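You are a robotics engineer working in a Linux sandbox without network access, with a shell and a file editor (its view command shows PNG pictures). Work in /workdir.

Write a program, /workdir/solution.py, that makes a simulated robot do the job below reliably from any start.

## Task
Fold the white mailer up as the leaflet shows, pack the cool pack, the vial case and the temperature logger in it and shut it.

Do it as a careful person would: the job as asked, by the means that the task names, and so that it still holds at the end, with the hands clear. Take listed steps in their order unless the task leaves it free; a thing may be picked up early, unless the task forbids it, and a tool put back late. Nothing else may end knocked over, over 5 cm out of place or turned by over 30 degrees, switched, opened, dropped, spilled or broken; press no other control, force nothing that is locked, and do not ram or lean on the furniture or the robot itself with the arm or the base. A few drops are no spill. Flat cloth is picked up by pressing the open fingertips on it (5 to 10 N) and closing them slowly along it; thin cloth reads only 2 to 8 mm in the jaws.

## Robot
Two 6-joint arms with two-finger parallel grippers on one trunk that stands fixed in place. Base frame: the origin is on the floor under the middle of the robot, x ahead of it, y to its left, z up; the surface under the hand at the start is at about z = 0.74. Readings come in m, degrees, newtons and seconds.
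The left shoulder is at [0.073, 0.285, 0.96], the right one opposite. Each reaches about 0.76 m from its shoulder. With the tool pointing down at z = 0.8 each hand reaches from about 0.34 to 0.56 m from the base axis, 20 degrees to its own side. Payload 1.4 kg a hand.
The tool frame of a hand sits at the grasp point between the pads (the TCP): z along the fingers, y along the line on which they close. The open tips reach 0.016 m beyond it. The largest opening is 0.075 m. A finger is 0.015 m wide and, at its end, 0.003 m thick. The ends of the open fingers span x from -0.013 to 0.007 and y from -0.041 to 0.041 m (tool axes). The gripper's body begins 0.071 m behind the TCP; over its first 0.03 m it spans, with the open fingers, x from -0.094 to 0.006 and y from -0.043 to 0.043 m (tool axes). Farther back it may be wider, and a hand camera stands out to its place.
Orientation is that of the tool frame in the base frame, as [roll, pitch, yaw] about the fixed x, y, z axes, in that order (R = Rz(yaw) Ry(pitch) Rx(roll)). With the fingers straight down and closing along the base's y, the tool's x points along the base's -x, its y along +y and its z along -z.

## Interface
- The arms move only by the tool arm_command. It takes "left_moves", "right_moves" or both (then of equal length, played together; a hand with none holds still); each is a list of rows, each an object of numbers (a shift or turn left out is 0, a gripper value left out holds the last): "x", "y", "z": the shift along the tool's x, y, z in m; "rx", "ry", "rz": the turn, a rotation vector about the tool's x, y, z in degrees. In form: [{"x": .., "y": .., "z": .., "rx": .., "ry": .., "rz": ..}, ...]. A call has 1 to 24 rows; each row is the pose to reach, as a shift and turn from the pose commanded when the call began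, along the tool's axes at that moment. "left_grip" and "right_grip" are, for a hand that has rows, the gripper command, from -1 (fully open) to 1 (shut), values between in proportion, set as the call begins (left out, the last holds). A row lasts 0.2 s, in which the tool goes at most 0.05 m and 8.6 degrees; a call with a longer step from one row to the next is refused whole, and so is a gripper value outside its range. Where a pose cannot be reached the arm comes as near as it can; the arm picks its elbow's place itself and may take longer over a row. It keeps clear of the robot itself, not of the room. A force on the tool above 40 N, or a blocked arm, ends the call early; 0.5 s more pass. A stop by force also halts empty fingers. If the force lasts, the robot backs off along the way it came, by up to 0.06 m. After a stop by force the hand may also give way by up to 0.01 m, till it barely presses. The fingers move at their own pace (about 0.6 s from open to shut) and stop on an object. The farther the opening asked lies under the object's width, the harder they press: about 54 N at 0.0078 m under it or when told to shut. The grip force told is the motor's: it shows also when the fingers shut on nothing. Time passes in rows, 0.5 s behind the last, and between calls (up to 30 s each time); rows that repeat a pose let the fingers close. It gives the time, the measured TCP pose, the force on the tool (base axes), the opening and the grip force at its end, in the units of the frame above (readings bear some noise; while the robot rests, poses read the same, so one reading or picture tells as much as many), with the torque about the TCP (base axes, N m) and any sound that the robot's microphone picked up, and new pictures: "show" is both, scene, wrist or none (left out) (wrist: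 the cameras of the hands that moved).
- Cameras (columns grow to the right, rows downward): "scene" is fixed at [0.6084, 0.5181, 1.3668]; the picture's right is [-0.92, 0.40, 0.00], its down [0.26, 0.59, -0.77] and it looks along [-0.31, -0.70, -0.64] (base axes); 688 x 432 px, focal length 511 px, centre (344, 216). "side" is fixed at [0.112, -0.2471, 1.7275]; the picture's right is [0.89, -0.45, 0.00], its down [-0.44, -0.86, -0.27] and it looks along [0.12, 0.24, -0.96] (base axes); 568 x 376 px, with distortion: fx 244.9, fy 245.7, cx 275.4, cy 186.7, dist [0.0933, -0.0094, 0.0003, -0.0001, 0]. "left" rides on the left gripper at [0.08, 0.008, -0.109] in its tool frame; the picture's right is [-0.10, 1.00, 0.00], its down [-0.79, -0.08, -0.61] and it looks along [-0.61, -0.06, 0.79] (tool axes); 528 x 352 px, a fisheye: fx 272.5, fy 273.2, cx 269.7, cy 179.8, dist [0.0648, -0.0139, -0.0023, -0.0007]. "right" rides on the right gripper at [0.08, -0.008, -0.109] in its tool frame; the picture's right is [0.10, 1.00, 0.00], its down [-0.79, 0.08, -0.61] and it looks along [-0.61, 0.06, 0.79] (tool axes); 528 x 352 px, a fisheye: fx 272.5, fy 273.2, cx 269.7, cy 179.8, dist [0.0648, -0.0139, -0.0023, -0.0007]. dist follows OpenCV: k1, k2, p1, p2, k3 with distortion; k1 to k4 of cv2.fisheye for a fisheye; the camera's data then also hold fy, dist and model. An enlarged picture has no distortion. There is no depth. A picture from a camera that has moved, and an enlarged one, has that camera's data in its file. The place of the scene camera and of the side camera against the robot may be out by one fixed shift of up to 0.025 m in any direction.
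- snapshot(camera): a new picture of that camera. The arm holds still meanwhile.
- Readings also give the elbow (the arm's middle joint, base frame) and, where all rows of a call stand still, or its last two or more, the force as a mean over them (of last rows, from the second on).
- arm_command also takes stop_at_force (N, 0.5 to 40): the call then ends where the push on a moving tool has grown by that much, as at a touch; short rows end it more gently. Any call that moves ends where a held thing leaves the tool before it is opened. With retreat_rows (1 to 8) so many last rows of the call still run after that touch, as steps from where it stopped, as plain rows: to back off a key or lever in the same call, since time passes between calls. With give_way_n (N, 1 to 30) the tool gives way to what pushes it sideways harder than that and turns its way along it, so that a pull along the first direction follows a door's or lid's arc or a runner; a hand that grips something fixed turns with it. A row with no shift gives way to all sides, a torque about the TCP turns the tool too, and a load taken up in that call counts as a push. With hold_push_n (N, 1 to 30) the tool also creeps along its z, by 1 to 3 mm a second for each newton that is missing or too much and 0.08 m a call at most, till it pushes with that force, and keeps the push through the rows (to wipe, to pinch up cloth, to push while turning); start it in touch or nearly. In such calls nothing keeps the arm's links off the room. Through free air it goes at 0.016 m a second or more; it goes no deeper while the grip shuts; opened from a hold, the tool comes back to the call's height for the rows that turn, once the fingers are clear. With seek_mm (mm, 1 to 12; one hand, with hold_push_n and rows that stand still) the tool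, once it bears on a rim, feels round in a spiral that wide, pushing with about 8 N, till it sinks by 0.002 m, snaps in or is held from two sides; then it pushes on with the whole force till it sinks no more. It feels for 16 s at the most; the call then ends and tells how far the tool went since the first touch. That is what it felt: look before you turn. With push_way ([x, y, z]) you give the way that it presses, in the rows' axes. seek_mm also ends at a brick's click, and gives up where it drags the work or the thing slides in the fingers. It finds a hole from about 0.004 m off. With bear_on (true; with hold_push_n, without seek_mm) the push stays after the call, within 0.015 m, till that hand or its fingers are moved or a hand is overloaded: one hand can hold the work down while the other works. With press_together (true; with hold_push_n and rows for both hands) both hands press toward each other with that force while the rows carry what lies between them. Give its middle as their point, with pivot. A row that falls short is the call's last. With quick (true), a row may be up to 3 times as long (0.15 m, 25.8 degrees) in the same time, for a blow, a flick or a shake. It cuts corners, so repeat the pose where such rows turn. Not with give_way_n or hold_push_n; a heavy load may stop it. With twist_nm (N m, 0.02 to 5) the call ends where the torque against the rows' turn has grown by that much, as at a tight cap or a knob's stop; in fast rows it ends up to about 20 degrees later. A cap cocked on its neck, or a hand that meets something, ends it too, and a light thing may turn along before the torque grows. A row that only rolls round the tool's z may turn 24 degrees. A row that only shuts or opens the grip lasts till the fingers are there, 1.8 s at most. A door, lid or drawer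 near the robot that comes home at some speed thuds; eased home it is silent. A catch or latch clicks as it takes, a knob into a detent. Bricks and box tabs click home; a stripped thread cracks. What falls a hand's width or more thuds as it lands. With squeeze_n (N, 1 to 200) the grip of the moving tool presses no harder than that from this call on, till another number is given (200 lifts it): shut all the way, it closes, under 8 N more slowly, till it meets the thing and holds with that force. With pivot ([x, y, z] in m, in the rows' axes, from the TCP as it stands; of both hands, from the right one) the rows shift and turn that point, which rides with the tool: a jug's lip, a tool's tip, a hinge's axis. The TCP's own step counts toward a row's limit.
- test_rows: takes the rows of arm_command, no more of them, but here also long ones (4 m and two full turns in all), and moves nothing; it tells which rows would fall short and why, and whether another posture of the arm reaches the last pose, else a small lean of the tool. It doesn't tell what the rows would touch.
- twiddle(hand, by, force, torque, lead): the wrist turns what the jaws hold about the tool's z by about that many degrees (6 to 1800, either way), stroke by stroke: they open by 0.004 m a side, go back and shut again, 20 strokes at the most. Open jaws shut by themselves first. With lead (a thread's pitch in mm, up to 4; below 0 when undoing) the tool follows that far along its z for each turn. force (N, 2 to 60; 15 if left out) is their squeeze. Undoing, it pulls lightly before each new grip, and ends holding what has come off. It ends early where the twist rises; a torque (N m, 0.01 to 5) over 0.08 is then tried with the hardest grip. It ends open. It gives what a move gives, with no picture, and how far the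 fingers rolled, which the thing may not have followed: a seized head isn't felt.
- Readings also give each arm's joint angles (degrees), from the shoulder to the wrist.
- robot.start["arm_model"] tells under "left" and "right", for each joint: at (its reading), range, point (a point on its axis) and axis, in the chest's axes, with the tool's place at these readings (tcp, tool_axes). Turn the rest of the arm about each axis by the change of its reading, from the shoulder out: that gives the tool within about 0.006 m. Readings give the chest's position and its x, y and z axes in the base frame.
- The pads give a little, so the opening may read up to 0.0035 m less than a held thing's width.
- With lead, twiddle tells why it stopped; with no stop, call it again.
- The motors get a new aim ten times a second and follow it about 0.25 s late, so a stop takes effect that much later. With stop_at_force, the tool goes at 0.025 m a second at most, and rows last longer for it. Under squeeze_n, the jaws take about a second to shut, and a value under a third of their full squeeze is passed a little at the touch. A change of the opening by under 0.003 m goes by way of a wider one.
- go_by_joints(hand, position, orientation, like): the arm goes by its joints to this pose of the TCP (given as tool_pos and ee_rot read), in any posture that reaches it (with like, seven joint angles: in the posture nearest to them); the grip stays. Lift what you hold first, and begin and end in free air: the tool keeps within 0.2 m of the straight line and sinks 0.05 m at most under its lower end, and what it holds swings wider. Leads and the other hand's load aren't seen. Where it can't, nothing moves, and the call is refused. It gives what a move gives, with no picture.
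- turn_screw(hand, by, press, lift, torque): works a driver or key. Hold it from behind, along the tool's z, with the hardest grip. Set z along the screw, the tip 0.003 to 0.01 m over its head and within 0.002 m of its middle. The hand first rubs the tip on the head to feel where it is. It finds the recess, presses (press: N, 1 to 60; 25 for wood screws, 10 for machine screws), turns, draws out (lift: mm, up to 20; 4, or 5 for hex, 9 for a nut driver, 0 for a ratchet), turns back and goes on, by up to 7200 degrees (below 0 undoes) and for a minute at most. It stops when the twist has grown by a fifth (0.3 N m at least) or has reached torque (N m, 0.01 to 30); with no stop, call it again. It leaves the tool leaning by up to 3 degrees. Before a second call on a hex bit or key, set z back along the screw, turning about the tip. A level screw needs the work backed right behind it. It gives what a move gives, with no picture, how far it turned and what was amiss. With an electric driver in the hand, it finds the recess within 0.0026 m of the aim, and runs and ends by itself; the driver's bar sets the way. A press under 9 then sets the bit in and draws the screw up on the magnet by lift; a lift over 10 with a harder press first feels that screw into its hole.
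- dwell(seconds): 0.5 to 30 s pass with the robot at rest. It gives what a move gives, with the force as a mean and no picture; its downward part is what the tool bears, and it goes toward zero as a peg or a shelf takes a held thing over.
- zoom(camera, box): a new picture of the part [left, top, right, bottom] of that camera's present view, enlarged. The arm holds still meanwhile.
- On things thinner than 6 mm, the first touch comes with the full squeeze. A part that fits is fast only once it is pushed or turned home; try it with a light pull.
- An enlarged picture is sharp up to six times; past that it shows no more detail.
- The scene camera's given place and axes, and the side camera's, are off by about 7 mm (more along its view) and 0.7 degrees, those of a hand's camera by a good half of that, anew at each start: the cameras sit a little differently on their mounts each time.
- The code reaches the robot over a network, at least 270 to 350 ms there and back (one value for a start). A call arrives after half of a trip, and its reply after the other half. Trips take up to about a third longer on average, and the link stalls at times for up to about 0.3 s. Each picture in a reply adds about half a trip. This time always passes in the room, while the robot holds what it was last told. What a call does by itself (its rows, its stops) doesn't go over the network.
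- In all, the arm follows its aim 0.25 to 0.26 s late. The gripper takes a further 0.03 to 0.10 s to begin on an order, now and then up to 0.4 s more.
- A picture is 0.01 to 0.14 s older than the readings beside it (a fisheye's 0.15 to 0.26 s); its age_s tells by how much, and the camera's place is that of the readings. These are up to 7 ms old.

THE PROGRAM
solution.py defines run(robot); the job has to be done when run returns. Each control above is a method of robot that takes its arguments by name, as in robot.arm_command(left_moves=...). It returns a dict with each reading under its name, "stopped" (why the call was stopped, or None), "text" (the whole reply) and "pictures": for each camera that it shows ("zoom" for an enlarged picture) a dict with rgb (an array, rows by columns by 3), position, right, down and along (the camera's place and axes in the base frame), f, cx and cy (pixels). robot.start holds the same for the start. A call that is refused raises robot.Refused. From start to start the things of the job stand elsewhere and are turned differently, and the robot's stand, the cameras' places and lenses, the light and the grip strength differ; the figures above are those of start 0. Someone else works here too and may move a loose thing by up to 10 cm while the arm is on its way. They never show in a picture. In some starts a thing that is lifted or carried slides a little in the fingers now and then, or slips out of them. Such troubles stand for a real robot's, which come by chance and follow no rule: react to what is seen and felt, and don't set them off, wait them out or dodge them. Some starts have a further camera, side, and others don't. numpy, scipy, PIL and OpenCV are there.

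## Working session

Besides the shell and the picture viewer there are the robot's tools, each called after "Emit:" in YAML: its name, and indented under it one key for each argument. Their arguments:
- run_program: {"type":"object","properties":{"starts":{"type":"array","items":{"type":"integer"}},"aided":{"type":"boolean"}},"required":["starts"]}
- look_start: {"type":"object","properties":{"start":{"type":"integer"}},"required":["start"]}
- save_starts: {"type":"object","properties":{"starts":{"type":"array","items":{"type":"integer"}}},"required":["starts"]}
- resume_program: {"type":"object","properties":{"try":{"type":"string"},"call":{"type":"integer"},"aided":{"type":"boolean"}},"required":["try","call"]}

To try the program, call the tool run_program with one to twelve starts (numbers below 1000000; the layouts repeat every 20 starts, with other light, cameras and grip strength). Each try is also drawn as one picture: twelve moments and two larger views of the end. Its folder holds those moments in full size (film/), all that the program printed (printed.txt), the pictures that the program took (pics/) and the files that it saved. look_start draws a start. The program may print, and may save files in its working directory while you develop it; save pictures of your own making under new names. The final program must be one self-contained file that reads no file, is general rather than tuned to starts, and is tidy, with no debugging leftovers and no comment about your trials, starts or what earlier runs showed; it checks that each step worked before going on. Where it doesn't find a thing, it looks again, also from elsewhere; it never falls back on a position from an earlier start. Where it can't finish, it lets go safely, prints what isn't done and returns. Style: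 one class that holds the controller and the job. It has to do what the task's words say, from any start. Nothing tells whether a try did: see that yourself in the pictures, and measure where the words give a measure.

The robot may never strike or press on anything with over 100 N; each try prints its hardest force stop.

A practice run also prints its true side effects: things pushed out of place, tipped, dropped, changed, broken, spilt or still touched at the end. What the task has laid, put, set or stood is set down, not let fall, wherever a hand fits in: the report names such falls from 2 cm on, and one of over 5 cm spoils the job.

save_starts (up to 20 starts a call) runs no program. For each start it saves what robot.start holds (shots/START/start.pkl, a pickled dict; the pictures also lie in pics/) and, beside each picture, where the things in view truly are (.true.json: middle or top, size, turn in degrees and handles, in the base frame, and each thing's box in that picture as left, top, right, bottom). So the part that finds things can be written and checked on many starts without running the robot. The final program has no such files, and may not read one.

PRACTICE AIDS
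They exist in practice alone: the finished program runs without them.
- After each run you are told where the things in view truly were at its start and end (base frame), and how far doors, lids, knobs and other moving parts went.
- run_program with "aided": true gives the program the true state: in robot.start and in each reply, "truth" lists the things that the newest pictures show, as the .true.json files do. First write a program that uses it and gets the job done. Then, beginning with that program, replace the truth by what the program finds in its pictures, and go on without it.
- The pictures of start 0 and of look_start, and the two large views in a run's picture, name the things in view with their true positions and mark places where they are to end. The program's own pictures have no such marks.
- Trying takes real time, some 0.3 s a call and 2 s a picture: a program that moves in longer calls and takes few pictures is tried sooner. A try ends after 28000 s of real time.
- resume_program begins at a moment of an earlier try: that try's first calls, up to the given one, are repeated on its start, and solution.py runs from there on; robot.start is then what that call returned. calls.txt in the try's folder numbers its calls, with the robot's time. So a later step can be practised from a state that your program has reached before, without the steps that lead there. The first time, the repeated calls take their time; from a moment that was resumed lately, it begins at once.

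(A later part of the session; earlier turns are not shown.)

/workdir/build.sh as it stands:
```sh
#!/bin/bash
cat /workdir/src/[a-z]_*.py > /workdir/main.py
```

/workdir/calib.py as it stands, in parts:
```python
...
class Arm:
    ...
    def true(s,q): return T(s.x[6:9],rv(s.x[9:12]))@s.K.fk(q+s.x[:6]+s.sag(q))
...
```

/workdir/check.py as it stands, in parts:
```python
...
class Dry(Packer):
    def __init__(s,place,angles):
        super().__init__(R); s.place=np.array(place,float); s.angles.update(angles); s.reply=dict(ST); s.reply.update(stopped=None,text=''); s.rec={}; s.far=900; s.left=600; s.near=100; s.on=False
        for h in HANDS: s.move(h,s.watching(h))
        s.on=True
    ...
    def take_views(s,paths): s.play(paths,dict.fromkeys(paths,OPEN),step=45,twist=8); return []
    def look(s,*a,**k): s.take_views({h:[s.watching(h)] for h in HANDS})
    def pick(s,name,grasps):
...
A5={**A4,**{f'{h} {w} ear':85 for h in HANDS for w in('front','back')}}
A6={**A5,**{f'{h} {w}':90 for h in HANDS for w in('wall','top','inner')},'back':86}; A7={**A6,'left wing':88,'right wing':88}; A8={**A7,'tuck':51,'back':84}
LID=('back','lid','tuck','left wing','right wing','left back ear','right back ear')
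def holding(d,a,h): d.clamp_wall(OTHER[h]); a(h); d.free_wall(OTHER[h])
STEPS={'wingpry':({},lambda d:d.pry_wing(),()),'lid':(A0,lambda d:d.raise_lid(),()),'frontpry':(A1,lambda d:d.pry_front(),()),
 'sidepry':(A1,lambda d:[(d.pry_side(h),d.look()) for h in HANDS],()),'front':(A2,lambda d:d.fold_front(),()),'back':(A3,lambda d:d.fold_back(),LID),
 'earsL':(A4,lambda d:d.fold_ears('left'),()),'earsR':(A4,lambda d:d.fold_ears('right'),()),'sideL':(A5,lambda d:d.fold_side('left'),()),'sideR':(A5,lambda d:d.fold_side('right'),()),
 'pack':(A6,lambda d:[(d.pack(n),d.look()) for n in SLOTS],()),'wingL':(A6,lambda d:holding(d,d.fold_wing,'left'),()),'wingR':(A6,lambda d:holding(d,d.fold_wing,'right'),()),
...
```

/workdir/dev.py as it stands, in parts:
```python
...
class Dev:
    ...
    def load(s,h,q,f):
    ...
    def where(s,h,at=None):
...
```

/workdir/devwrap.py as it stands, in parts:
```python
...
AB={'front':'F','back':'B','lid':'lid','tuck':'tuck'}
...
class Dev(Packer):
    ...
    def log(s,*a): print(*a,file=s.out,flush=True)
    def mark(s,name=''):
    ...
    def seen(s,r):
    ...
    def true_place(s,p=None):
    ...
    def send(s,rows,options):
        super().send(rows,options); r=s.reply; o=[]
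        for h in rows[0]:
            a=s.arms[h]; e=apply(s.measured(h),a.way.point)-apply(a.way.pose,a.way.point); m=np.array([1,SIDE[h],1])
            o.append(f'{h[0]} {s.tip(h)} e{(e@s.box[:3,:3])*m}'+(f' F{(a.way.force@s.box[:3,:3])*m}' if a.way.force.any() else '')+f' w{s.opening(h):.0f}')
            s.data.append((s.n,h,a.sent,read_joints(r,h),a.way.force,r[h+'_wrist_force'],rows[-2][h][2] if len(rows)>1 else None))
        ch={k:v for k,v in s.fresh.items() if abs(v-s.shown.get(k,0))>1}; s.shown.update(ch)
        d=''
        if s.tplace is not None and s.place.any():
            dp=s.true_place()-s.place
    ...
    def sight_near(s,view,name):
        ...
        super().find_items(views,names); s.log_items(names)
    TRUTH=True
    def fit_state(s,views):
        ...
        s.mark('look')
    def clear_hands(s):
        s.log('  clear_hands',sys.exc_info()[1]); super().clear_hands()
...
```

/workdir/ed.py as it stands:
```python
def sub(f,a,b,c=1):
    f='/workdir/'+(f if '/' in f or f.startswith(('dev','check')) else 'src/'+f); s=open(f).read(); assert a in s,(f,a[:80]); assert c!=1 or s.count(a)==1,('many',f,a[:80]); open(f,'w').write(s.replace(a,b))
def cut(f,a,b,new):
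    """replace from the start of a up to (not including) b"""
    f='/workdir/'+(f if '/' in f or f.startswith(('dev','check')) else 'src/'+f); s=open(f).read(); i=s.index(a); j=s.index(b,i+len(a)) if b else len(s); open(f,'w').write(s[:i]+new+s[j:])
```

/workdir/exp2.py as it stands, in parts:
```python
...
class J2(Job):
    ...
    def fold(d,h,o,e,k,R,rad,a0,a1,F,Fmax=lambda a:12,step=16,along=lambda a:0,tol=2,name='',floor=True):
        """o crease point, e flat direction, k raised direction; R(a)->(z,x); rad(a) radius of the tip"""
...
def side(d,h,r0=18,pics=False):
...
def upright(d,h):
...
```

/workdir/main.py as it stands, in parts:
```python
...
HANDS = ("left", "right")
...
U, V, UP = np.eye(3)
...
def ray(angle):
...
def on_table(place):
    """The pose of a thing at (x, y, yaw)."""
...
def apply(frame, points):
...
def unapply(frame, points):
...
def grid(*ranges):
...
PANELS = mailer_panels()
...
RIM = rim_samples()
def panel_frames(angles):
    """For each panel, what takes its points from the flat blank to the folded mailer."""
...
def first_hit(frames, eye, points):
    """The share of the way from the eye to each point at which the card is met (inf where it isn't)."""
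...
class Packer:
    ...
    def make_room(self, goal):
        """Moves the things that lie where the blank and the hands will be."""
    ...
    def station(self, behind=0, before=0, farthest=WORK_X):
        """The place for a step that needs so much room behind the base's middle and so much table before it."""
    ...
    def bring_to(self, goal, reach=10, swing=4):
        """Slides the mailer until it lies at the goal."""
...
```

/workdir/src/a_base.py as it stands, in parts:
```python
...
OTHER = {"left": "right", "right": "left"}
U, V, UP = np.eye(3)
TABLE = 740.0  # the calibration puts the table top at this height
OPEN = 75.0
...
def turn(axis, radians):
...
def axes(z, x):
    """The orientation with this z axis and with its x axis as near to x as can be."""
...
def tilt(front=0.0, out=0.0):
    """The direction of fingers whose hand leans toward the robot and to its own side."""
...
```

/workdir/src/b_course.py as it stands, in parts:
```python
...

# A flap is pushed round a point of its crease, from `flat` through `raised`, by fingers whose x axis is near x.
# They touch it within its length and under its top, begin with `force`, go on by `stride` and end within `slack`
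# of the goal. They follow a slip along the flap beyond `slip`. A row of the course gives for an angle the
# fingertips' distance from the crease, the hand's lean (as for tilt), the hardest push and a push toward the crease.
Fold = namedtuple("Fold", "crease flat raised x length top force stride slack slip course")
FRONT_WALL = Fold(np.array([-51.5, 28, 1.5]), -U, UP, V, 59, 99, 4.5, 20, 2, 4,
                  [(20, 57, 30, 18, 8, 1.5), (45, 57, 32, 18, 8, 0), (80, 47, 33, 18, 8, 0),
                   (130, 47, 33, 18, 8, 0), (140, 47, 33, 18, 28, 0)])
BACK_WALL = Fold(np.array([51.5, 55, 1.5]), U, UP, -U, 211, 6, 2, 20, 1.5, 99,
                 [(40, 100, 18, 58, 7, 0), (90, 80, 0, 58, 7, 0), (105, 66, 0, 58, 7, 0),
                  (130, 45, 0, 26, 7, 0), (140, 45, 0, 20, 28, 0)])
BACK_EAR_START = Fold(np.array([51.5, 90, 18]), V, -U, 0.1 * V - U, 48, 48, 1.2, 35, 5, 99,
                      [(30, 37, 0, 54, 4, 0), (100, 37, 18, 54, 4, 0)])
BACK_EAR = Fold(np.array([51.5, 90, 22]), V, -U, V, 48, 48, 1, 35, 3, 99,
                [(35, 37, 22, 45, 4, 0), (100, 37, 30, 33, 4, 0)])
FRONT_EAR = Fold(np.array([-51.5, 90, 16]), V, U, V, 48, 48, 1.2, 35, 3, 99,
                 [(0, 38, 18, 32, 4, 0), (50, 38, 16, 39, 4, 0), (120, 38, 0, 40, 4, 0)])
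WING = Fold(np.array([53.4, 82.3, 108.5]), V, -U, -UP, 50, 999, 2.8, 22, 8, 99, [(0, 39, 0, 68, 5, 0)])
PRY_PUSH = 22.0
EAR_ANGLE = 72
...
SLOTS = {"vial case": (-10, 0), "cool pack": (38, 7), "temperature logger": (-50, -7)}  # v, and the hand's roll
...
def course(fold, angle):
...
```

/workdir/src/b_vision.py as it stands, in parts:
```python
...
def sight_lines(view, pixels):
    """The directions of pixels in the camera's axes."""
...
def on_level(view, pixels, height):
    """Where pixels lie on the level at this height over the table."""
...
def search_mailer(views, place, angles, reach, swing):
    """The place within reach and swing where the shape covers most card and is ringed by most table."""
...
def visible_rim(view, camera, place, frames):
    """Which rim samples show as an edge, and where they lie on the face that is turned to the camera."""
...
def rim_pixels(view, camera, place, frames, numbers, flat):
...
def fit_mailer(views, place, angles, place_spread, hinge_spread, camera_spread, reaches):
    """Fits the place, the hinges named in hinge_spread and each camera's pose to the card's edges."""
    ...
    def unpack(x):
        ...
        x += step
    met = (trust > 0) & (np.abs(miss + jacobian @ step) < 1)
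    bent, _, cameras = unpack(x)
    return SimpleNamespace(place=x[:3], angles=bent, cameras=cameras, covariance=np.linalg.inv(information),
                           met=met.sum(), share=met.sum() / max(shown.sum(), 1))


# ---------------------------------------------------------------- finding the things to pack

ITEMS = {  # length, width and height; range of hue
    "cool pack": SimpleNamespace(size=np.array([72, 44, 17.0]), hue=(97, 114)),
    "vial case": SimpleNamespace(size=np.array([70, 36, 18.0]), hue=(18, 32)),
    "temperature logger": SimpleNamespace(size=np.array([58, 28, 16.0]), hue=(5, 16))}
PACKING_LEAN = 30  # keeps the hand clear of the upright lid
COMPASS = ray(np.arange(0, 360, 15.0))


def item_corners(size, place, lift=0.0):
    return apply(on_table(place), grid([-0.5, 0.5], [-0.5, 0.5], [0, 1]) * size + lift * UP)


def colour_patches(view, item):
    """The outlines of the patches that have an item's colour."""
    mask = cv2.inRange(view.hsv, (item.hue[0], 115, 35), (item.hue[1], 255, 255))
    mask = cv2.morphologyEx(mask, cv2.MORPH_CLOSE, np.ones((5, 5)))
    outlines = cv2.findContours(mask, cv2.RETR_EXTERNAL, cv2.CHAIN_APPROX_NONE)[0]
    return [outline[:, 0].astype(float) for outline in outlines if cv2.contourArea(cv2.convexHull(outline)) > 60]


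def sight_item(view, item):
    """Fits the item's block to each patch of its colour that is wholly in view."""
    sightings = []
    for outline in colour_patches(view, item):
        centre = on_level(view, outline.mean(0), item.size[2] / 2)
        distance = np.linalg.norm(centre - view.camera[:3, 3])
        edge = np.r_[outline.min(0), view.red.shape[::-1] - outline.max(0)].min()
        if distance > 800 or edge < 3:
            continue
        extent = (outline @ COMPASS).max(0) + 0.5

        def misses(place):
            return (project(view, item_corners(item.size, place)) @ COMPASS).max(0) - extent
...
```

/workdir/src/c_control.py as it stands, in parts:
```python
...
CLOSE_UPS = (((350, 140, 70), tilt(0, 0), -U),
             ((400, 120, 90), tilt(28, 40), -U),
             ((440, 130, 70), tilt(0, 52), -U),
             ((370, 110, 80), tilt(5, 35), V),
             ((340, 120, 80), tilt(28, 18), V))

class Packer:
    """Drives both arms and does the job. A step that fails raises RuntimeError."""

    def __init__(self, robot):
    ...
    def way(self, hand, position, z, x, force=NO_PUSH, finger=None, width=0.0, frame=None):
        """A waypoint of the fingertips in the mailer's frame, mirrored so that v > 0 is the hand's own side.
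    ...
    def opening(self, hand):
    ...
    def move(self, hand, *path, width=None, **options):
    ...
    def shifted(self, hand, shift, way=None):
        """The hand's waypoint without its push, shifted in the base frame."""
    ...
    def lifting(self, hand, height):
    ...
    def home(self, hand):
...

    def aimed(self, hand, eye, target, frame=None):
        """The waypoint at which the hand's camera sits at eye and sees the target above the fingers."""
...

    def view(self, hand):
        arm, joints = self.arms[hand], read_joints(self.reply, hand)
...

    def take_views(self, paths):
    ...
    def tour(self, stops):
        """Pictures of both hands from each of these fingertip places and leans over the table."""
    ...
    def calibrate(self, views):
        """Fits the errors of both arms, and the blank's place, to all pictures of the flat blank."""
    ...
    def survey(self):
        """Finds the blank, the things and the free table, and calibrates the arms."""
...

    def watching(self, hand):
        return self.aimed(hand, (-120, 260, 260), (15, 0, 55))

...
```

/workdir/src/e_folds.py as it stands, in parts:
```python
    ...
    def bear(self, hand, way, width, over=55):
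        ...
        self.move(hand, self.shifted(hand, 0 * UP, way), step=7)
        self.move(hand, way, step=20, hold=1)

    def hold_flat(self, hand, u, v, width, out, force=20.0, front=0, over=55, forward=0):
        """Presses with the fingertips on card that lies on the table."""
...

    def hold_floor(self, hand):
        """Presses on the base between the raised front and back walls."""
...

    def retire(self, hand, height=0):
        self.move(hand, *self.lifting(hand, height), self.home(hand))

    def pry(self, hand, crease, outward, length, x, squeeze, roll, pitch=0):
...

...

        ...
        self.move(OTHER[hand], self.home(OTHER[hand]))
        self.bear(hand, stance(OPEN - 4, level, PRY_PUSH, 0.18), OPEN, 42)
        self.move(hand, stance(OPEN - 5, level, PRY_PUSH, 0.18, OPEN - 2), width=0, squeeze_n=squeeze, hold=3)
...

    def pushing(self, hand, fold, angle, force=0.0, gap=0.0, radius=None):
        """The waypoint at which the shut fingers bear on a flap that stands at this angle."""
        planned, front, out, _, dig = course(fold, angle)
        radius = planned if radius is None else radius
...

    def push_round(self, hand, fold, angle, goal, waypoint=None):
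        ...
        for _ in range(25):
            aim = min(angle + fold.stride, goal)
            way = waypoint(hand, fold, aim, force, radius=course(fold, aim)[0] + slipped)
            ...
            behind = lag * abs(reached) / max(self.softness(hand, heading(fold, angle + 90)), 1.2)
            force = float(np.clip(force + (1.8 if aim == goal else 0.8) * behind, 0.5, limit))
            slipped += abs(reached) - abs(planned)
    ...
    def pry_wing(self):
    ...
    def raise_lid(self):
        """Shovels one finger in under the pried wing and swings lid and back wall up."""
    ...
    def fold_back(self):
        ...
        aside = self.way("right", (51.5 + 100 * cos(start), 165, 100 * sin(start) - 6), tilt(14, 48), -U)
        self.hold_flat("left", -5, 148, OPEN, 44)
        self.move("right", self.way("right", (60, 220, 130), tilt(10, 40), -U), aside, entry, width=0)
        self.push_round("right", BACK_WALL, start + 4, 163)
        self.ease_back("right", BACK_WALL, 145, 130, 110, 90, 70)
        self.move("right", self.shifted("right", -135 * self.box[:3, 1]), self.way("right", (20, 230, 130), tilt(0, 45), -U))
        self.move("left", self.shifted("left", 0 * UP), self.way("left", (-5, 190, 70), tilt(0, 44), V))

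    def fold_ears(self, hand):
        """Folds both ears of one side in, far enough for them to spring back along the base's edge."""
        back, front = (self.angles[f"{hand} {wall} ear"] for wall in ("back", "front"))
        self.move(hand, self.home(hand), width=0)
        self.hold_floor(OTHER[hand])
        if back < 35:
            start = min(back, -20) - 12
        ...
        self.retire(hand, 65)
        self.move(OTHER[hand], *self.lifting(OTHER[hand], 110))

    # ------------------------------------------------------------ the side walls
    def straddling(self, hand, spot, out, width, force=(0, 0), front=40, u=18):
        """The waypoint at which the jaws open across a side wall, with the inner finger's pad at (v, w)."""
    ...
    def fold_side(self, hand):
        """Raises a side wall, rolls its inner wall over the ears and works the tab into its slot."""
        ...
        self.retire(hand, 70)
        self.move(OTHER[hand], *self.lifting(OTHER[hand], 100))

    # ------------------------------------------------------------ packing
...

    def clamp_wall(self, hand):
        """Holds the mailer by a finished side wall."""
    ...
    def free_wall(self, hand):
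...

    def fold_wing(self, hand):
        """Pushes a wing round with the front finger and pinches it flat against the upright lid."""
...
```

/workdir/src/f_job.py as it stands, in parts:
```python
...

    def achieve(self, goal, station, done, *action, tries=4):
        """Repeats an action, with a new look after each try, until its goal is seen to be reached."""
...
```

```bash
cd /workdir && python - <<'E'
from ed import *
sub('b_vision.py','''    met = (trust > 0) & (np.abs(miss + jacobian @ step) < 1)
    bent, _, cameras = unpack(x)
    return SimpleNamespace(place=x[:3], angles=bent, cameras=cameras, covariance=np.linalg.inv(information),
                           met=met.sum(), share=met.sum() / max(shown.sum(), 1))
''','''    met = (trust > 0) & (np.abs(miss + jacobian @ step) < 1)
    shown, met = (np.bincount(np.tile(RIM.panel, len(views)), mask, len(PANELS)) for mask in (shown, met))
    bent, _, cameras = unpack(x)
    return SimpleNamespace(place=x[:3], angles=bent, cameras=cameras, covariance=np.linalg.inv(information),
                           met=met.sum(), share=met.sum() / max(shown.sum(), 1),
                           amiss=[name for name, k, n in zip(PANELS, met, shown) if k < 0.45 * n - 2])


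def edge_map(view):
    """For each pixel and each of twelve directions, how much speaks for an edge that runs that way."""
    logs = np.log(view.rgb)
    slopes = [np.stack([cv2.Sobel(channel, cv2.CV_32F, *order, scale=1 / 8) for order in ((1, 0), (0, 1))], -1)
              for channel in (logs[..., 0] / 0.035, (logs[..., 1] - logs[..., 0]) / 0.016)]
    maps = []
    for angle in range(0, 180, 15):
        line = np.zeros((7, 7), np.float32)
        columns, rows = np.round(3 + np.outer(ray(angle), np.linspace(-3, 3, 13))).astype(int)
        np.add.at(line, (rows, columns), 1 / 13)
        along, across = (np.hypot(*(cv2.filter2D(slope @ ray(a).astype(np.float32), -1, line) for slope in slopes))
                         for a in (angle, angle + 90))
        strength = np.maximum(across - 2 * along, 0) ** 2
        maps.append((cv2.GaussianBlur(strength / (1 + strength), (0, 0), 0.7) - 0.2) * view.usable)
    return np.stack(maps, -1)


def add_evidence(view, place, near, far):
    """Adds the edge map, and sight lines that meet card (1) or don't (-1), to a view of the mailer."""
    pixels = grid(*(np.arange(4, size, 7) for size in view.red.shape[::-1]))
    eye, lines = view.camera[:3, 3], sight_lines(view, pixels) @ view.camera[:3, :3].T
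    x, y, _ = on_level(view, pixels, 0).T
    labels = view.card[pixels[:, 1], pixels[:, 0]]
    labels = np.where((x > near + 10) & (x < far - 10) & (np.abs(y - place[1]) < 300), labels, np.minimum(labels, 0))
    close = np.linalg.norm(np.cross(lines, apply(on_table(place), (40, 0, 40)) - eye), axis=1) < 280
    kept = close & (np.abs(labels) > 0.3)
    view.edges, view.probes, view.labels = edge_map(view), eye + 100 * lines[kept], labels[kept]


def agreement(views, place, angles):
    """How well the mailer in this shape and place explains the edges and the card in the pictures."""
    frames, box, total = panel_frames(angles), on_table(place), 0
    for view in views:
        shown, flat = visible_rim(view, view.camera, place, frames)
        here, along = (rim_pixels(view, view.camera, place, frames, RIM.panel[shown], (flat + step)[shown])
                       for step in (0, 5 * np.cross(RIM.normal, UP)))
        run = along - here
        directions = np.round(np.degrees(np.arctan2(run[:, 1], run[:, 0])) / 15).astype(int) % 12
        columns, rows = np.clip(np.round(here), 0, np.array(view.red.shape[::-1]) - 1).astype(int).T
        covered = np.isfinite(first_hit(frames, unapply(box, view.camera[:3, 3]), unapply(box, view.probes)))
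        total += view.edges[rows, columns, directions] @ np.linalg.norm(run, axis=1) + 2 * covered @ view.labels
    return total


SCANS = {"back": (-3, 130, 1.6), "lid": (-36, 100, 2), "front": (-3, 130, 3), "tuck": (-20, 110, 4),
         "wall": (-3, 100, 2), "inner": (-4, 130, 3), "ear": (-60, 130, 4), "wing": (-30, 130, 4)}


def scan_hinges(views, place, angles, names):
    """Turns each of these hinges through its range, and leaves it where the pictures agree best."""
    for kind, span in SCANS.items():
        for name in (name for name in HINGES if name in names and name.endswith(kind)):
            trials = [angles] + [{**angles, name: angle} for angle in np.arange(*span)]
            angles = max(trials, key=lambda trial: agreement(views, place, trial) + 8 * (trial is angles))
    return angles


def fit_shape(views, place, angles, changed):
    """The mailer's place and shape from a guess in which the changed hinges may be far out."""
    place, _ = search_mailer(views, place, angles, 120, 27)
    doubtful = set(changed)
    for _ in range(3):
        place = fit_mailer(views, place, angles, 10, {}, (1, 0.25), (6, 4, 3)).place
        before, angles = angles, scan_hinges(views, place, angles, doubtful)
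        spread = {name: (4 if name in doubtful else 1.5) for name in HINGES}
        fit = fit_mailer(views, place, angles, 10, spread, (1, 0.25), (6, 4, 3, 2))
        place, angles = fit.place, fit.angles
        jumped = {name for name in HINGES if abs(angles[name] - before[name]) > 10}
        if not jumped and doubtful.issuperset(fit.amiss):
            break
        doubtful |= {*fit.amiss, *(PANELS[name].parent for name in fit.amiss)}
        if jumped:
            place, _ = search_mailer(views, place, angles, 40, 9)
    fit.score = agreement(views, place, angles)
    return fit
''')
cut('c_control.py','    def watching(self, hand):',None,'''    def look(self, expected=None):
        """Finds the mailer's place and shape. The expected angles are tried beside those last seen."""
        views, expected = [], expected or {}
        for eye, target in LOOKOUTS:
            views += self.take_views({hand: [self.aimed(hand, eye, target)] for hand in HANDS})
            fit = self.fit_state(views, expected)
            if fit.share > 0.55:
                self.place, self.angles = fit.place, fit.angles
                return views
            expected = {**self.angles, **expected}
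        raise RuntimeError("the mailer's shape can't be made out")

    def fit_state(self, views, expected):
        for view in views[-2:]:
            add_evidence(view, self.place, self.near, self.far)
        guesses = [self.angles, {**self.angles, **expected}]
        if all(abs(self.angles[name] - angle) < 20 for name, angle in expected.items()):
            guesses.pop()
        return max((fit_shape(views, self.place, guess, expected) for guess in guesses), key=lambda fit: fit.score)
''')
sub('c_control.py','''

class Packer:''','''# Where the hands' cameras watch the mailer from and what they aim at, in its frame; the others are for a second look.
LOOKOUTS = (((-130, 200, 235), (10, 60, 22)), ((-185, 150, 250), (10, 50, 40)), ((-70, 270, 270), (15, 50, 30)))


class Packer:''')
cut('devwrap.py','    TRUTH=True','    def clear_hands','''    def fit_state(s,views,expected):
        t=time.time(); f=super().fit_state(views,expected)
        def show(n):
            a=f.angles[n]; t=s.tang.get(n,0)
            return f"{AB[n]}={a:.0f}"+(f"/{t:.0f}{'' if n in s.fresh else '?'}" if abs(a-t)>2.5 else '')
        s.log('  look',f.place,'err',f.place-s.true_place() if s.tplace is not None else '',f'sh {f.share:.2f} {time.time()-t:.0f}s',*[show(n) for n in HINGES if max(abs(f.angles[n]),abs(s.tang.get(n,0)))>2.5],*(['amiss',[AB.get(n,n) for n in f.amiss]] if f.amiss else []))
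        s.shots[-1].update(expected=expected,fit=f)
        return f
    def look(s,*a,**k):
        r=super().look(*a,**k); s.mark('look'); return r
''')
sub('check.py','s.move(h,s.watching(h))','s.move(h,s.aimed(h,*LOOKOUTS[0]))')
sub('check.py','s.take_views({h:[s.watching(h)] for h in HANDS})','s.take_views({h:[s.aimed(h,*LOOKOUTS[0])] for h in HANDS})')
sub('check.py',"STEPS={","STEPS={'looks':(A6,lambda d:[d.take_views({h:[d.aimed(h,*l)] for h in HANDS}) for l in LOOKOUTS],()),'looks0':({},lambda d:[d.take_views({h:[d.aimed(h,*l)] for h in HANDS}) for l in LOOKOUTS],()),")
E
./build.sh; python check.py looks "[(360,0,0),(410,-40,5)]" 2>&1 | tail -5;  python check.py looks0 "[(250,0,0),(290,-175,33),(470,-135,6),(470,53,27),(250,-56,0),(370,-84,-15)]" 2>&1 | tail -25; python - <<'E'
import json,glob,numpy as np
for n in range(20):
    T=json.load(open(glob.glob(f'/workdir/shots/{n}/*scene.true.json')[0])) if glob.glob(f'/workdir/shots/{n}/*scene.true.json') else None
    if n==0: print(glob.glob(f'/workdir/shots/{n}/*'))
print(json.load(open('/workdir/items.json')))
E
```

```text
looks joint 31 elbow 100 plat 121 arms 23 behind 54 left -250 table 178 card 82
   FAIL (470, 53, 27) the right hand can't reach that far ['take_views:48', 'play:827', 'plan:789']
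looks0 joint 5 elbow 60 plat 42 arms 23 behind -39 left -264 table 178 card 207
['/workdir/shots/0/start.pkl', '/workdir/shots/0/pics']
{'0': {'cool pack': [0.294, 0.214, -73.0, 0.044, 0.072, 0.017], 'vial case': [0.481, -0.347, -109.0, 0.036, 0.07, 0.018], 'temperature logger': [0.321, -0.45, -161.0, 0.028, 0.058, 0.016]}, '1': {'cool pack': [0.49, 0.167, -37.0, 0.044, 0.072, 0.017], 'vial case': [0.527, -0.344, 169.0, 0.036, 0.07, 0.018], 'temperature logger': [0.292, -0.343, 163.0, 0.028, 0.058, 0.016]}, '2': {'cool pack': [0.514, 0.158, 38.0, 0.044, 0.072, 0.017], 'vial case': [0.371, -0.366, -70.0, 0.036, 0.07, 0.018], 'temperature logger': [0.315, -0.438, 92.0, 0.028, 0.058, 0.016]}, '3': {'cool pack': [0.506, 0.187, 175.0, 0.044, 0.072, 0.017], 'vial case': [0.519, -0.249, 106.0, 0.036, 0.07, 0.018], 'temperature logger': [0.483, -0.339, 134.0, 0.028, 0.058, 0.016]}, '4': {'cool pack': [0.415, 0.298, 109.0, 0.044, 0.072, 0.017], 'vial case': [0.453, -0.26, -10.0, 0.036, 0.07, 0.018], 'temperature logger': [0.519, -0.137, -74.0, 0.028, 0.058, 0.016]}, '5': {'cool pack': [0.531, 0.292, -148.0, 0.044, 0.072, 0.017], 'vial case': [0.401, -0.163, 44.0, 0.036, 0.07, 0.018], 'temperature logger': [0.294, -0.334, -3.0, 0.028, 0.058, 0.016]}, '6': {'cool pack': [0.417, 0.419, -11.0, 0.044, 0.072, 0.017], 'vial case': [0.556, -0.183, -130.0, 0.036, 0.07, 0.018], 'temperature logger': [0.43, -0.269, -24.0, 0.028, 0.058, 0.016]}, '7': {'cool pack': [0.474, 0.174, 70.0, 0.044, 0.072, 0.017], 'vial case': [0.292, -0.341, 153.0, 0.036, 0.07, 0.018], 'temperature logger': [0.458, -0.302, 48.0, 0.028, 0.058, 0.016]}, '8': {'cool pack': [0.577, 0.156, -59.0, 0.044, 0.072, 0.017], 'vial case': [0.673, -0.313, 69.0, 0.036, 0.07, 0.018], 'temperature logger': [0.668, -0.401, -25.0, 0.028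, 0.058, 0.016]}, '9': {'cool pack': [0.512, 0.362, 169.0, 0.044, 0.072, 0.017], 'vial case': [0.294, -0.297, 171.0, 0.036, 0.07, 0.018], 'temperature logger': [0.497, -0.34, 153.0, 0.028, 0.058, 0.016]}, '10': {'cool pack': [0.53, 0.356, 88.0, 0.044, 0.072, 0.017], 'vial case': [0.598, -0.363, 16.0, 0.036, 0.07, 0.018], 'temperature logger': [0.552, -0.227, -59.0, 0.028, 0.058, 0.016]}, '11': {'cool pack': [0.352, 0.28, 64.0, 0.044, 0.072, 0.017], 'vial case': [0.624, -0.385, -49.0, 0.036, 0.07, 0.018], 'temperature logger': [0.301, -0.242, -100.0, 0.028, 0.058, 0.016]}, '12': {'cool pack': [0.42, 0.279, 13.0, 0.044, 0.072, 0.017], 'vial case': [0.581, -0.432, 129.0, 0.036, 0.07, 0.018], 'temperature logger': [0.368, -0.372, -21.0, 0.028, 0.058, 0.016]}, '13': {'cool pack': [0.462, 0.309, -161.0, 0.044, 0.072, 0.017], 'vial case': [0.34, -0.275, -103.0, 0.036, 0.07, 0.018], 'temperature logger': [0.513, -0.237, 60.0, 0.028, 0.058, 0.016]}, '14': {'cool pack': [0.204, 0.368, 169.0, 0.044, 0.072, 0.017], 'vial case': [0.354, -0.277, 117.0, 0.036, 0.07, 0.018], 'temperature logger': [0.349, -0.394, 57.0, 0.028, 0.058, 0.016]}, '15': {'cool pack': [0.456, 0.352, 37.0, 0.044, 0.072, 0.017], 'vial case': [0.47, -0.372, -80.0, 0.036, 0.07, 0.018], 'temperature logger': [0.498, -0.268, 9.0, 0.028, 0.058, 0.016]}, '16': {'cool pack': [0.326, 0.403, 85.0, 0.044, 0.072, 0.017], 'vial case': [0.41, -0.199, -79.0, 0.036, 0.07, 0.018], 'temperature logger': [0.279, -0.329, 82.0, 0.028, 0.058, 0.016]}, '17': {'cool pack': [0.503, 0.185, -131.0, 0.044, 0.072, 0.017], 'vial case': [0.524, -0.326, 161.0, 0.036, 0.07, 0.018], 'temperature logger': [0.396, -0.427, 151.0, 0.028, 0.058, 0.016]}, '18': {'cool pack': [0.625, 0.25, -14.0, 0.044, 0.072, 0.017], 'vial case': [0.618, -0.338, -64.0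, 0.036, 0.07, 0.018], 'temperature logger': [0.452, -0.386, 26.0, 0.028, 0.058, 0.016]}, '19': {'cool pack': [0.604, 0.207, 71.0, 0.044, 0.072, 0.017], 'vial case': [0.501, -0.429, 50.0, 0.036, 0.07, 0.018], 'temperature logger': [0.668, -0.306, 111.0, 0.028, 0.058, 0.016]}}
```

```bash
cd /workdir && python - <<'E'
from ed import *
sub('c_control.py','''            views += self.take_views({hand: [self.aimed(hand, eye, target)] for hand in HANDS})
''','''            views += self.take_views({hand: [self.aimed(hand, eye, target)] for hand in HANDS})
''')
cut('c_control.py','    def aimed(','    def view(','''    def aimed(self, hand, eye, target):
        """The waypoint at which the hand's camera sits at eye and sees the target above the fingers."""
        rotation = axes(np.array(target, float) - eye, -UP) @ turn(V, np.radians(21))
        frame = on_table((*np.clip(self.place[:2], (290, -130), (430, 70)), 0))
        return self.way(hand, eye + rotation @ (-81, 0, 125), rotation[:, 2], rotation[:, 0], frame=frame)

''')
sub('c_control.py','what they aim at, in its frame; the others are for a second look.','what they aim at; the later ones are for another look.')
cut('b_course.py','# A flap is pushed round','PRY_PUSH','''# A flap is pushed round a point of its crease, from `flat` through `raised`, by fingers whose x axis is near x.
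# They touch it within its length and under its top, begin with `force` and end within `slack` of the goal. They
# follow a slip along the flap beyond `slip`. A row of the course gives for an angle the fingertips' distance from
# the crease, the hand's lean (as for tilt), the hardest push, a push toward the crease, and the next stride.
Fold = namedtuple("Fold", "crease flat raised x length top force slack slip course")
FRONT_WALL = Fold(np.array([-51.5, 28, 1.5]), -U, UP, V, 59, 99, 4.5, 2, 4,
                  [(20, 57, 30, 18, 8, 1.5, 20), (45, 57, 32, 18, 8, 0, 20), (80, 47, 33, 18, 8, 0, 20),
                   (130, 47, 33, 18, 8, 0, 20), (140, 47, 33, 18, 28, 0, 20)])
BACK_WALL = Fold(np.array([51.5, 50, 1.5]), U, UP, -U, 211, 6, 2, 1.5, 99,
                 [(40, 105, 16, 58, 3, 0.7, 20), (90, 85, 0, 58, 3.5, 0, 18), (105, 70, 0, 58, 5, 0, 15),
                  (130, 52, 3, 26, 8, -0.5, 10), (140, 50, 5, 20, 28, -1.5, 9)])
BACK_EAR_START = Fold(np.array([51.5, 90, 18]), V, -U, 0.1 * V - U, 48, 48, 1.2, 5, 99,
                      [(30, 37, 0, 54, 4, 0, 35), (100, 37, 18, 54, 4, 0, 35)])
BACK_EAR = Fold(np.array([51.5, 90, 22]), V, -U, V, 48, 48, 1, 3, 99,
                [(35, 37, 22, 45, 3, 0, 35), (100, 37, 30, 33, 3, 0, 35)])
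FRONT_EAR = Fold(np.array([-51.5, 90, 16]), V, U, V, 48, 48, 1.2, 3, 99,
                 [(0, 38, 18, 32, 4, 0, 35), (50, 38, 16, 39, 4, 0, 35), (120, 38, 0, 40, 3, 0, 35)])
WING = Fold(np.array([53.4, 82.3, 108.5]), V, -U, -UP, 50, 999, 2.8, 8, 99, [(0, 39, 0, 68, 5, 0, 22)])
''')
sub('e_folds.py','planned, front, out, _, dig = course(fold, angle)','planned, front, out, _, dig, _ = course(fold, angle)')
sub('e_folds.py','aim = min(angle + fold.stride, goal)','aim = min(angle + course(fold, angle)[5], goal)')
sub('e_folds.py','(1.8 if aim == goal else 0.8) * behind','(1.8 if angle > goal - 25 else 0.8) * behind')
sub('e_folds.py','self.hold_flat("left", -5, 148, OPEN, 44)','self.hold_flat("left", -5, 148, OPEN, 54, 18)')
sub('e_folds.py','self.way("left", (-5, 190, 70), tilt(0, 44), V))','self.way("left", (-5, 190, 70), tilt(0, 50), V))')
sub('e_folds.py','start + 4, 163)','start + 4, 161)')
cut('e_folds.py','    def hold_floor(','    def retire(','''    def gripping(self, hand, u, w, width, front, force=0.0):
        """The waypoint at which the jaws stand astride what is upright on the hand's side."""
        return self.straddling(hand, (90 - width / 2, w), 0, width, (0, -force), front=front, u=u)

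    def right_wall(self, hand, wall):
        """Takes a leaning wall by its ear and sets it upright."""
        sign, lean = (1, 48) if wall == "back" else (-1, 18)

        def on_ear(angle, width, force=0.0, over=0.0):
            u, w = (51.5, 1.5) + 22 * ray(angle) + 28 * ray(angle + 90)
            return self.gripping(hand, sign * u, w + over, width, lean + sign * (angle - 90), force)

        start = self.angles[wall]
        self.move(hand, on_ear(start, 36, over=60), on_ear(start, 36), width=36, hold=1)
        self.move(hand, on_ear(start, 3), width=0, squeeze_n=12, hold=4)
        self.move(hand, on_ear(start, 3, 3), on_ear(94, 3, 7), step=10, hold=1)
        self.move(hand, on_ear(90, 3))
        self.move(hand, on_ear(90, 3), width=36, squeeze_n=200, hold=2)
        self.move(hand, on_ear(90, 36, over=50))

    def hold(self, hand):
        """Holds the mailer by the base, by both ears of this side, or by its finished wall."""
        if min(self.angles[f"{hand} {wall} ear"] for wall in WALLS) < EAR_ANGLE:
            self.move(hand, self.way(hand, (-30, 150, 150), tilt(18, 30), V), width=0)
            self.hold_flat(hand, 18, 36, 0, 30, 16, front=18, over=95)
            return
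        locked = self.is_locked(hand)
        for wall in WALLS:
            if self.angles[wall] < 85 and not locked:
                self.right_wall(hand, wall)
        u, w, thickness, lean = (-10, 38, 9.6, 30) if locked else (3, 12, 3, 28)
        self.move(hand, self.gripping(hand, u, 105, 40, lean), width=40)
        self.move(hand, self.gripping(hand, u, w, 40, lean), hold=1)
        self.move(hand, self.gripping(hand, u, w, thickness, lean), width=0, squeeze_n=30, hold=4)
        self.move(hand, self.gripping(hand, u, w, thickness, lean, 14), hold=1)

    def let_go(self, hand):
        self.move(hand, self.shifted(hand, 0 * UP))
        if self.opening(hand) > 1.5:
            self.move(hand, self.arms[hand].way, width=40, hold=2, squeeze_n=200)
        self.retire(hand, 100)

    def holding(self, action, hand):
        """One hand acts while the other holds the mailer."""
        self.move(hand, self.home(hand), width=0)
        self.hold(OTHER[hand])
        action(hand)
        self.let_go(OTHER[hand])

''')
sub('e_folds.py','''        self.move(hand, self.home(hand), width=0)
        self.hold_floor(OTHER[hand])
''','',2)
sub('e_folds.py','''        self.move(OTHER[hand], *self.lifting(OTHER[hand], 110))
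''','')
sub('e_folds.py','''        self.move(OTHER[hand], *self.lifting(OTHER[hand], 100))
''','')
cut('e_folds.py','    def clamp_wall(','    def fold_wing(','')
sub('e_folds.py','self.move(hand, way, step=20, hold=1)','self.move(hand, way, step=15, hold=1)')
sub('a_base.py','U, V, UP = np.eye(3)','WALLS = ("back", "front")\nU, V, UP = np.eye(3)')
sub('e_folds.py','for wall in ("back", "front"))','for wall in WALLS)')
cut('f_job.py','    def achieve(',None,'''    def achieve(self, goal, done, expected, station, *action, tries=4):
        """Repeats an action, with a new look after each try, until its goal is seen to be reached."""
        for self.attempt in range(tries):
            if done():
                return
            try:
                self.bring_to(station)
                action[0](*action[1:])
            except (RuntimeError, self.robot.Refused) as trouble:
                print(f"Trying again for {goal}: {trouble}")
                self.clear_hands()
            self.look(expected)
        if not done():
            raise RuntimeError(f"gave up on {goal}")

    def beyond(self, angle, *names):
        return lambda: all(self.angles[name] >= angle for name in names)

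    def side_angle(self, hand):
        return sum(self.angles[f"{hand} {name}"] for name in ("wall", "top", "inner"))

    def is_locked(self, hand):
        return self.side_angle(hand) > 245 and self.angles[hand + " wall"] > 82

    def prepare(self):
        self.survey()
        flat = self.station(288, farthest=360)
        self.make_room(flat)
        self.look()
        self.bring_to(flat)
        self.calibrate(self.tour(CLOSE_UPS))

    def lift_lid(self):
        def attempt():
            if self.angles["right wing"] < 5:
                self.pry_wing()
            else:
                self.raise_lid()

        self.achieve("a lifted lid", self.beyond(30, "back"), {"back": 42, "right wing": 12},
                     self.station(288, farthest=360), attempt, tries=8)

    def pry_walls(self):
        self.achieve("a lifted front wall", self.beyond(4.5, "front"), {"front": 7}, self.station(0, 130),
                     self.pry_front, tries=6)
        for hand in HANDS:
            self.achieve(f"a lifted {hand} side", lambda: self.side_angle(hand) > 9, {hand + " inner": 15},
                         self.station(), self.pry_side, hand, tries=6)

    def raise_walls(self):
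        for wall, behind, action in (("front", 0, self.fold_front), ("back", 205, self.fold_back)):
            expected = {wall: 88, f"left {wall} ear": -35, f"right {wall} ear": -35, "lid": self.angles["lid"]}
            self.achieve(f"an upright {wall} wall", self.beyond(80, wall), expected, self.station(behind), action)

    def turn_ears(self):
        for hand in HANDS[::-1]:
            ears = [f"{hand} {wall} ear" for wall in WALLS]
            self.achieve(f"turned-in {hand} ears", self.beyond(EAR_ANGLE, *ears), dict.fromkeys([*ears, *WALLS], 85),
                         self.station(188), self.holding, self.fold_ears, hand)

    def lock_sides(self):
        for hand in HANDS:
            expected = dict.fromkeys([f"{hand} wall", f"{hand} top", f"{hand} inner", *WALLS], 88)
            self.achieve(f"a locked {hand} side", lambda: self.is_locked(hand), expected, self.station(),
                         self.holding, self.fold_side, hand)

    def pack_all(self):
        for name in SLOTS:
            self.achieve(f"a packed {name}", lambda: name not in self.items, {}, self.station(), self.pack, name)

    def turn_flaps(self):
        for hand in HANDS:
            self.achieve(f"a folded {hand} wing", self.beyond(82, hand + " wing"), {hand + " wing": 88}, self.station(),
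                         self.holding, self.fold_wing, hand)
        self.achieve("a folded tuck flap", self.beyond(42, "tuck"), {"tuck": 50, "lid": self.angles["lid"]},
                     self.station(), self.holding, self.fold_tuck, "right")

    def shut(self):
        self.achieve("a shut lid", self.beyond(82, "lid"), {"lid": 90, "tuck": 88}, self.station(), self.shut_lid, "right")
''')
sub('check.py',"def holding(d,a,h): d.clamp_wall(OTHER[h]); a(h); d.free_wall(OTHER[h])","def holding(d,a,h): d.holding(a,h)\nA45={**A4,'back':78,'right front ear':85,'right back ear':85}")
sub('check.py',"'earsL':(A4,lambda d:d.fold_ears('left'),()),'earsR':(A4,lambda d:d.fold_ears('right'),()),'sideL':(A5,lambda d:d.fold_side('left'),()),'sideR':(A5,lambda d:d.fold_side('right'),())","'earsL':(A45,lambda d:holding(d,d.fold_ears,'left'),()),'earsR':(A4,lambda d:holding(d,d.fold_ears,'right'),()),'sideL':(A5,lambda d:holding(d,d.fold_side,'left'),()),'sideR':({**A5,'right wing':0,'left wall':90,'left top':90,'left inner':90},lambda d:holding(d,d.fold_side,'right'),())")
sub('devwrap.py',"+f' w{s.opening(h):.0f}')","+(f' w{s.opening(h):.0f}' if s.opening(h)>0.5 else '')+(f' g{r[h+\"_gripper_force\"]:.0f}' if r[h+'_gripper_force']>2 and s.opening(h)>0.5 else ''))")
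E
./build.sh; python check.py back,earsR,earsL,sideL,sideR,wingL "[(385,0,0),(405,-40,3)]" 2>&1 | tail -32; python check.py looks0 "[(250,0,0),(290,-175,33),(470,-135,6),(470,53,27)]" 2>&1 | tail -5
```

```text
back joint 12 elbow 51 plat 63 arms 53 behind -202 left -369 table -7 card 36
       behind -202 fold_back:1397 r (405, -40, 3)
       table -7 fold_back:1396 l (385, 0, 0)
earsR joint 15 elbow 48 plat 59 arms 43 behind -190 left -266 table 36 card 3
       behind -190 fold_ears:1410 r (405, -40, 3)
       card 3 fold_ears:1415 r right wing 0 (385, 0, 0)
earsL joint 20 elbow 74 plat 38 arms 51 behind -173 left -370 table 19 card 4
       behind -173 fold_ears:1410 l (385, 0, 0)
       card 4 fold_ears:1411 l left wing 0 (385, 0, 0)
sideL joint 22 elbow 104 plat 38 arms 17 behind -64 left -420 table 14 card -1
       card -1 right_wall:1254 r tuck 53 (405, -40, 3)
sideR joint 22 elbow 95 plat 22 arms 13 behind -80 left -233 table 14 card 22
       arms 13 fold_side:1464  (385, 0, 0)
wingL joint 20 elbow 100 plat 22 arms 53 behind -87 left -367 table 55 card 2
       card 2 fold_wing:1505 l left wing 13 (405, -40, 3)
looks0 joint 24 elbow 81 plat 71 arms 23 behind 32 left -261 table 178 card 211
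```

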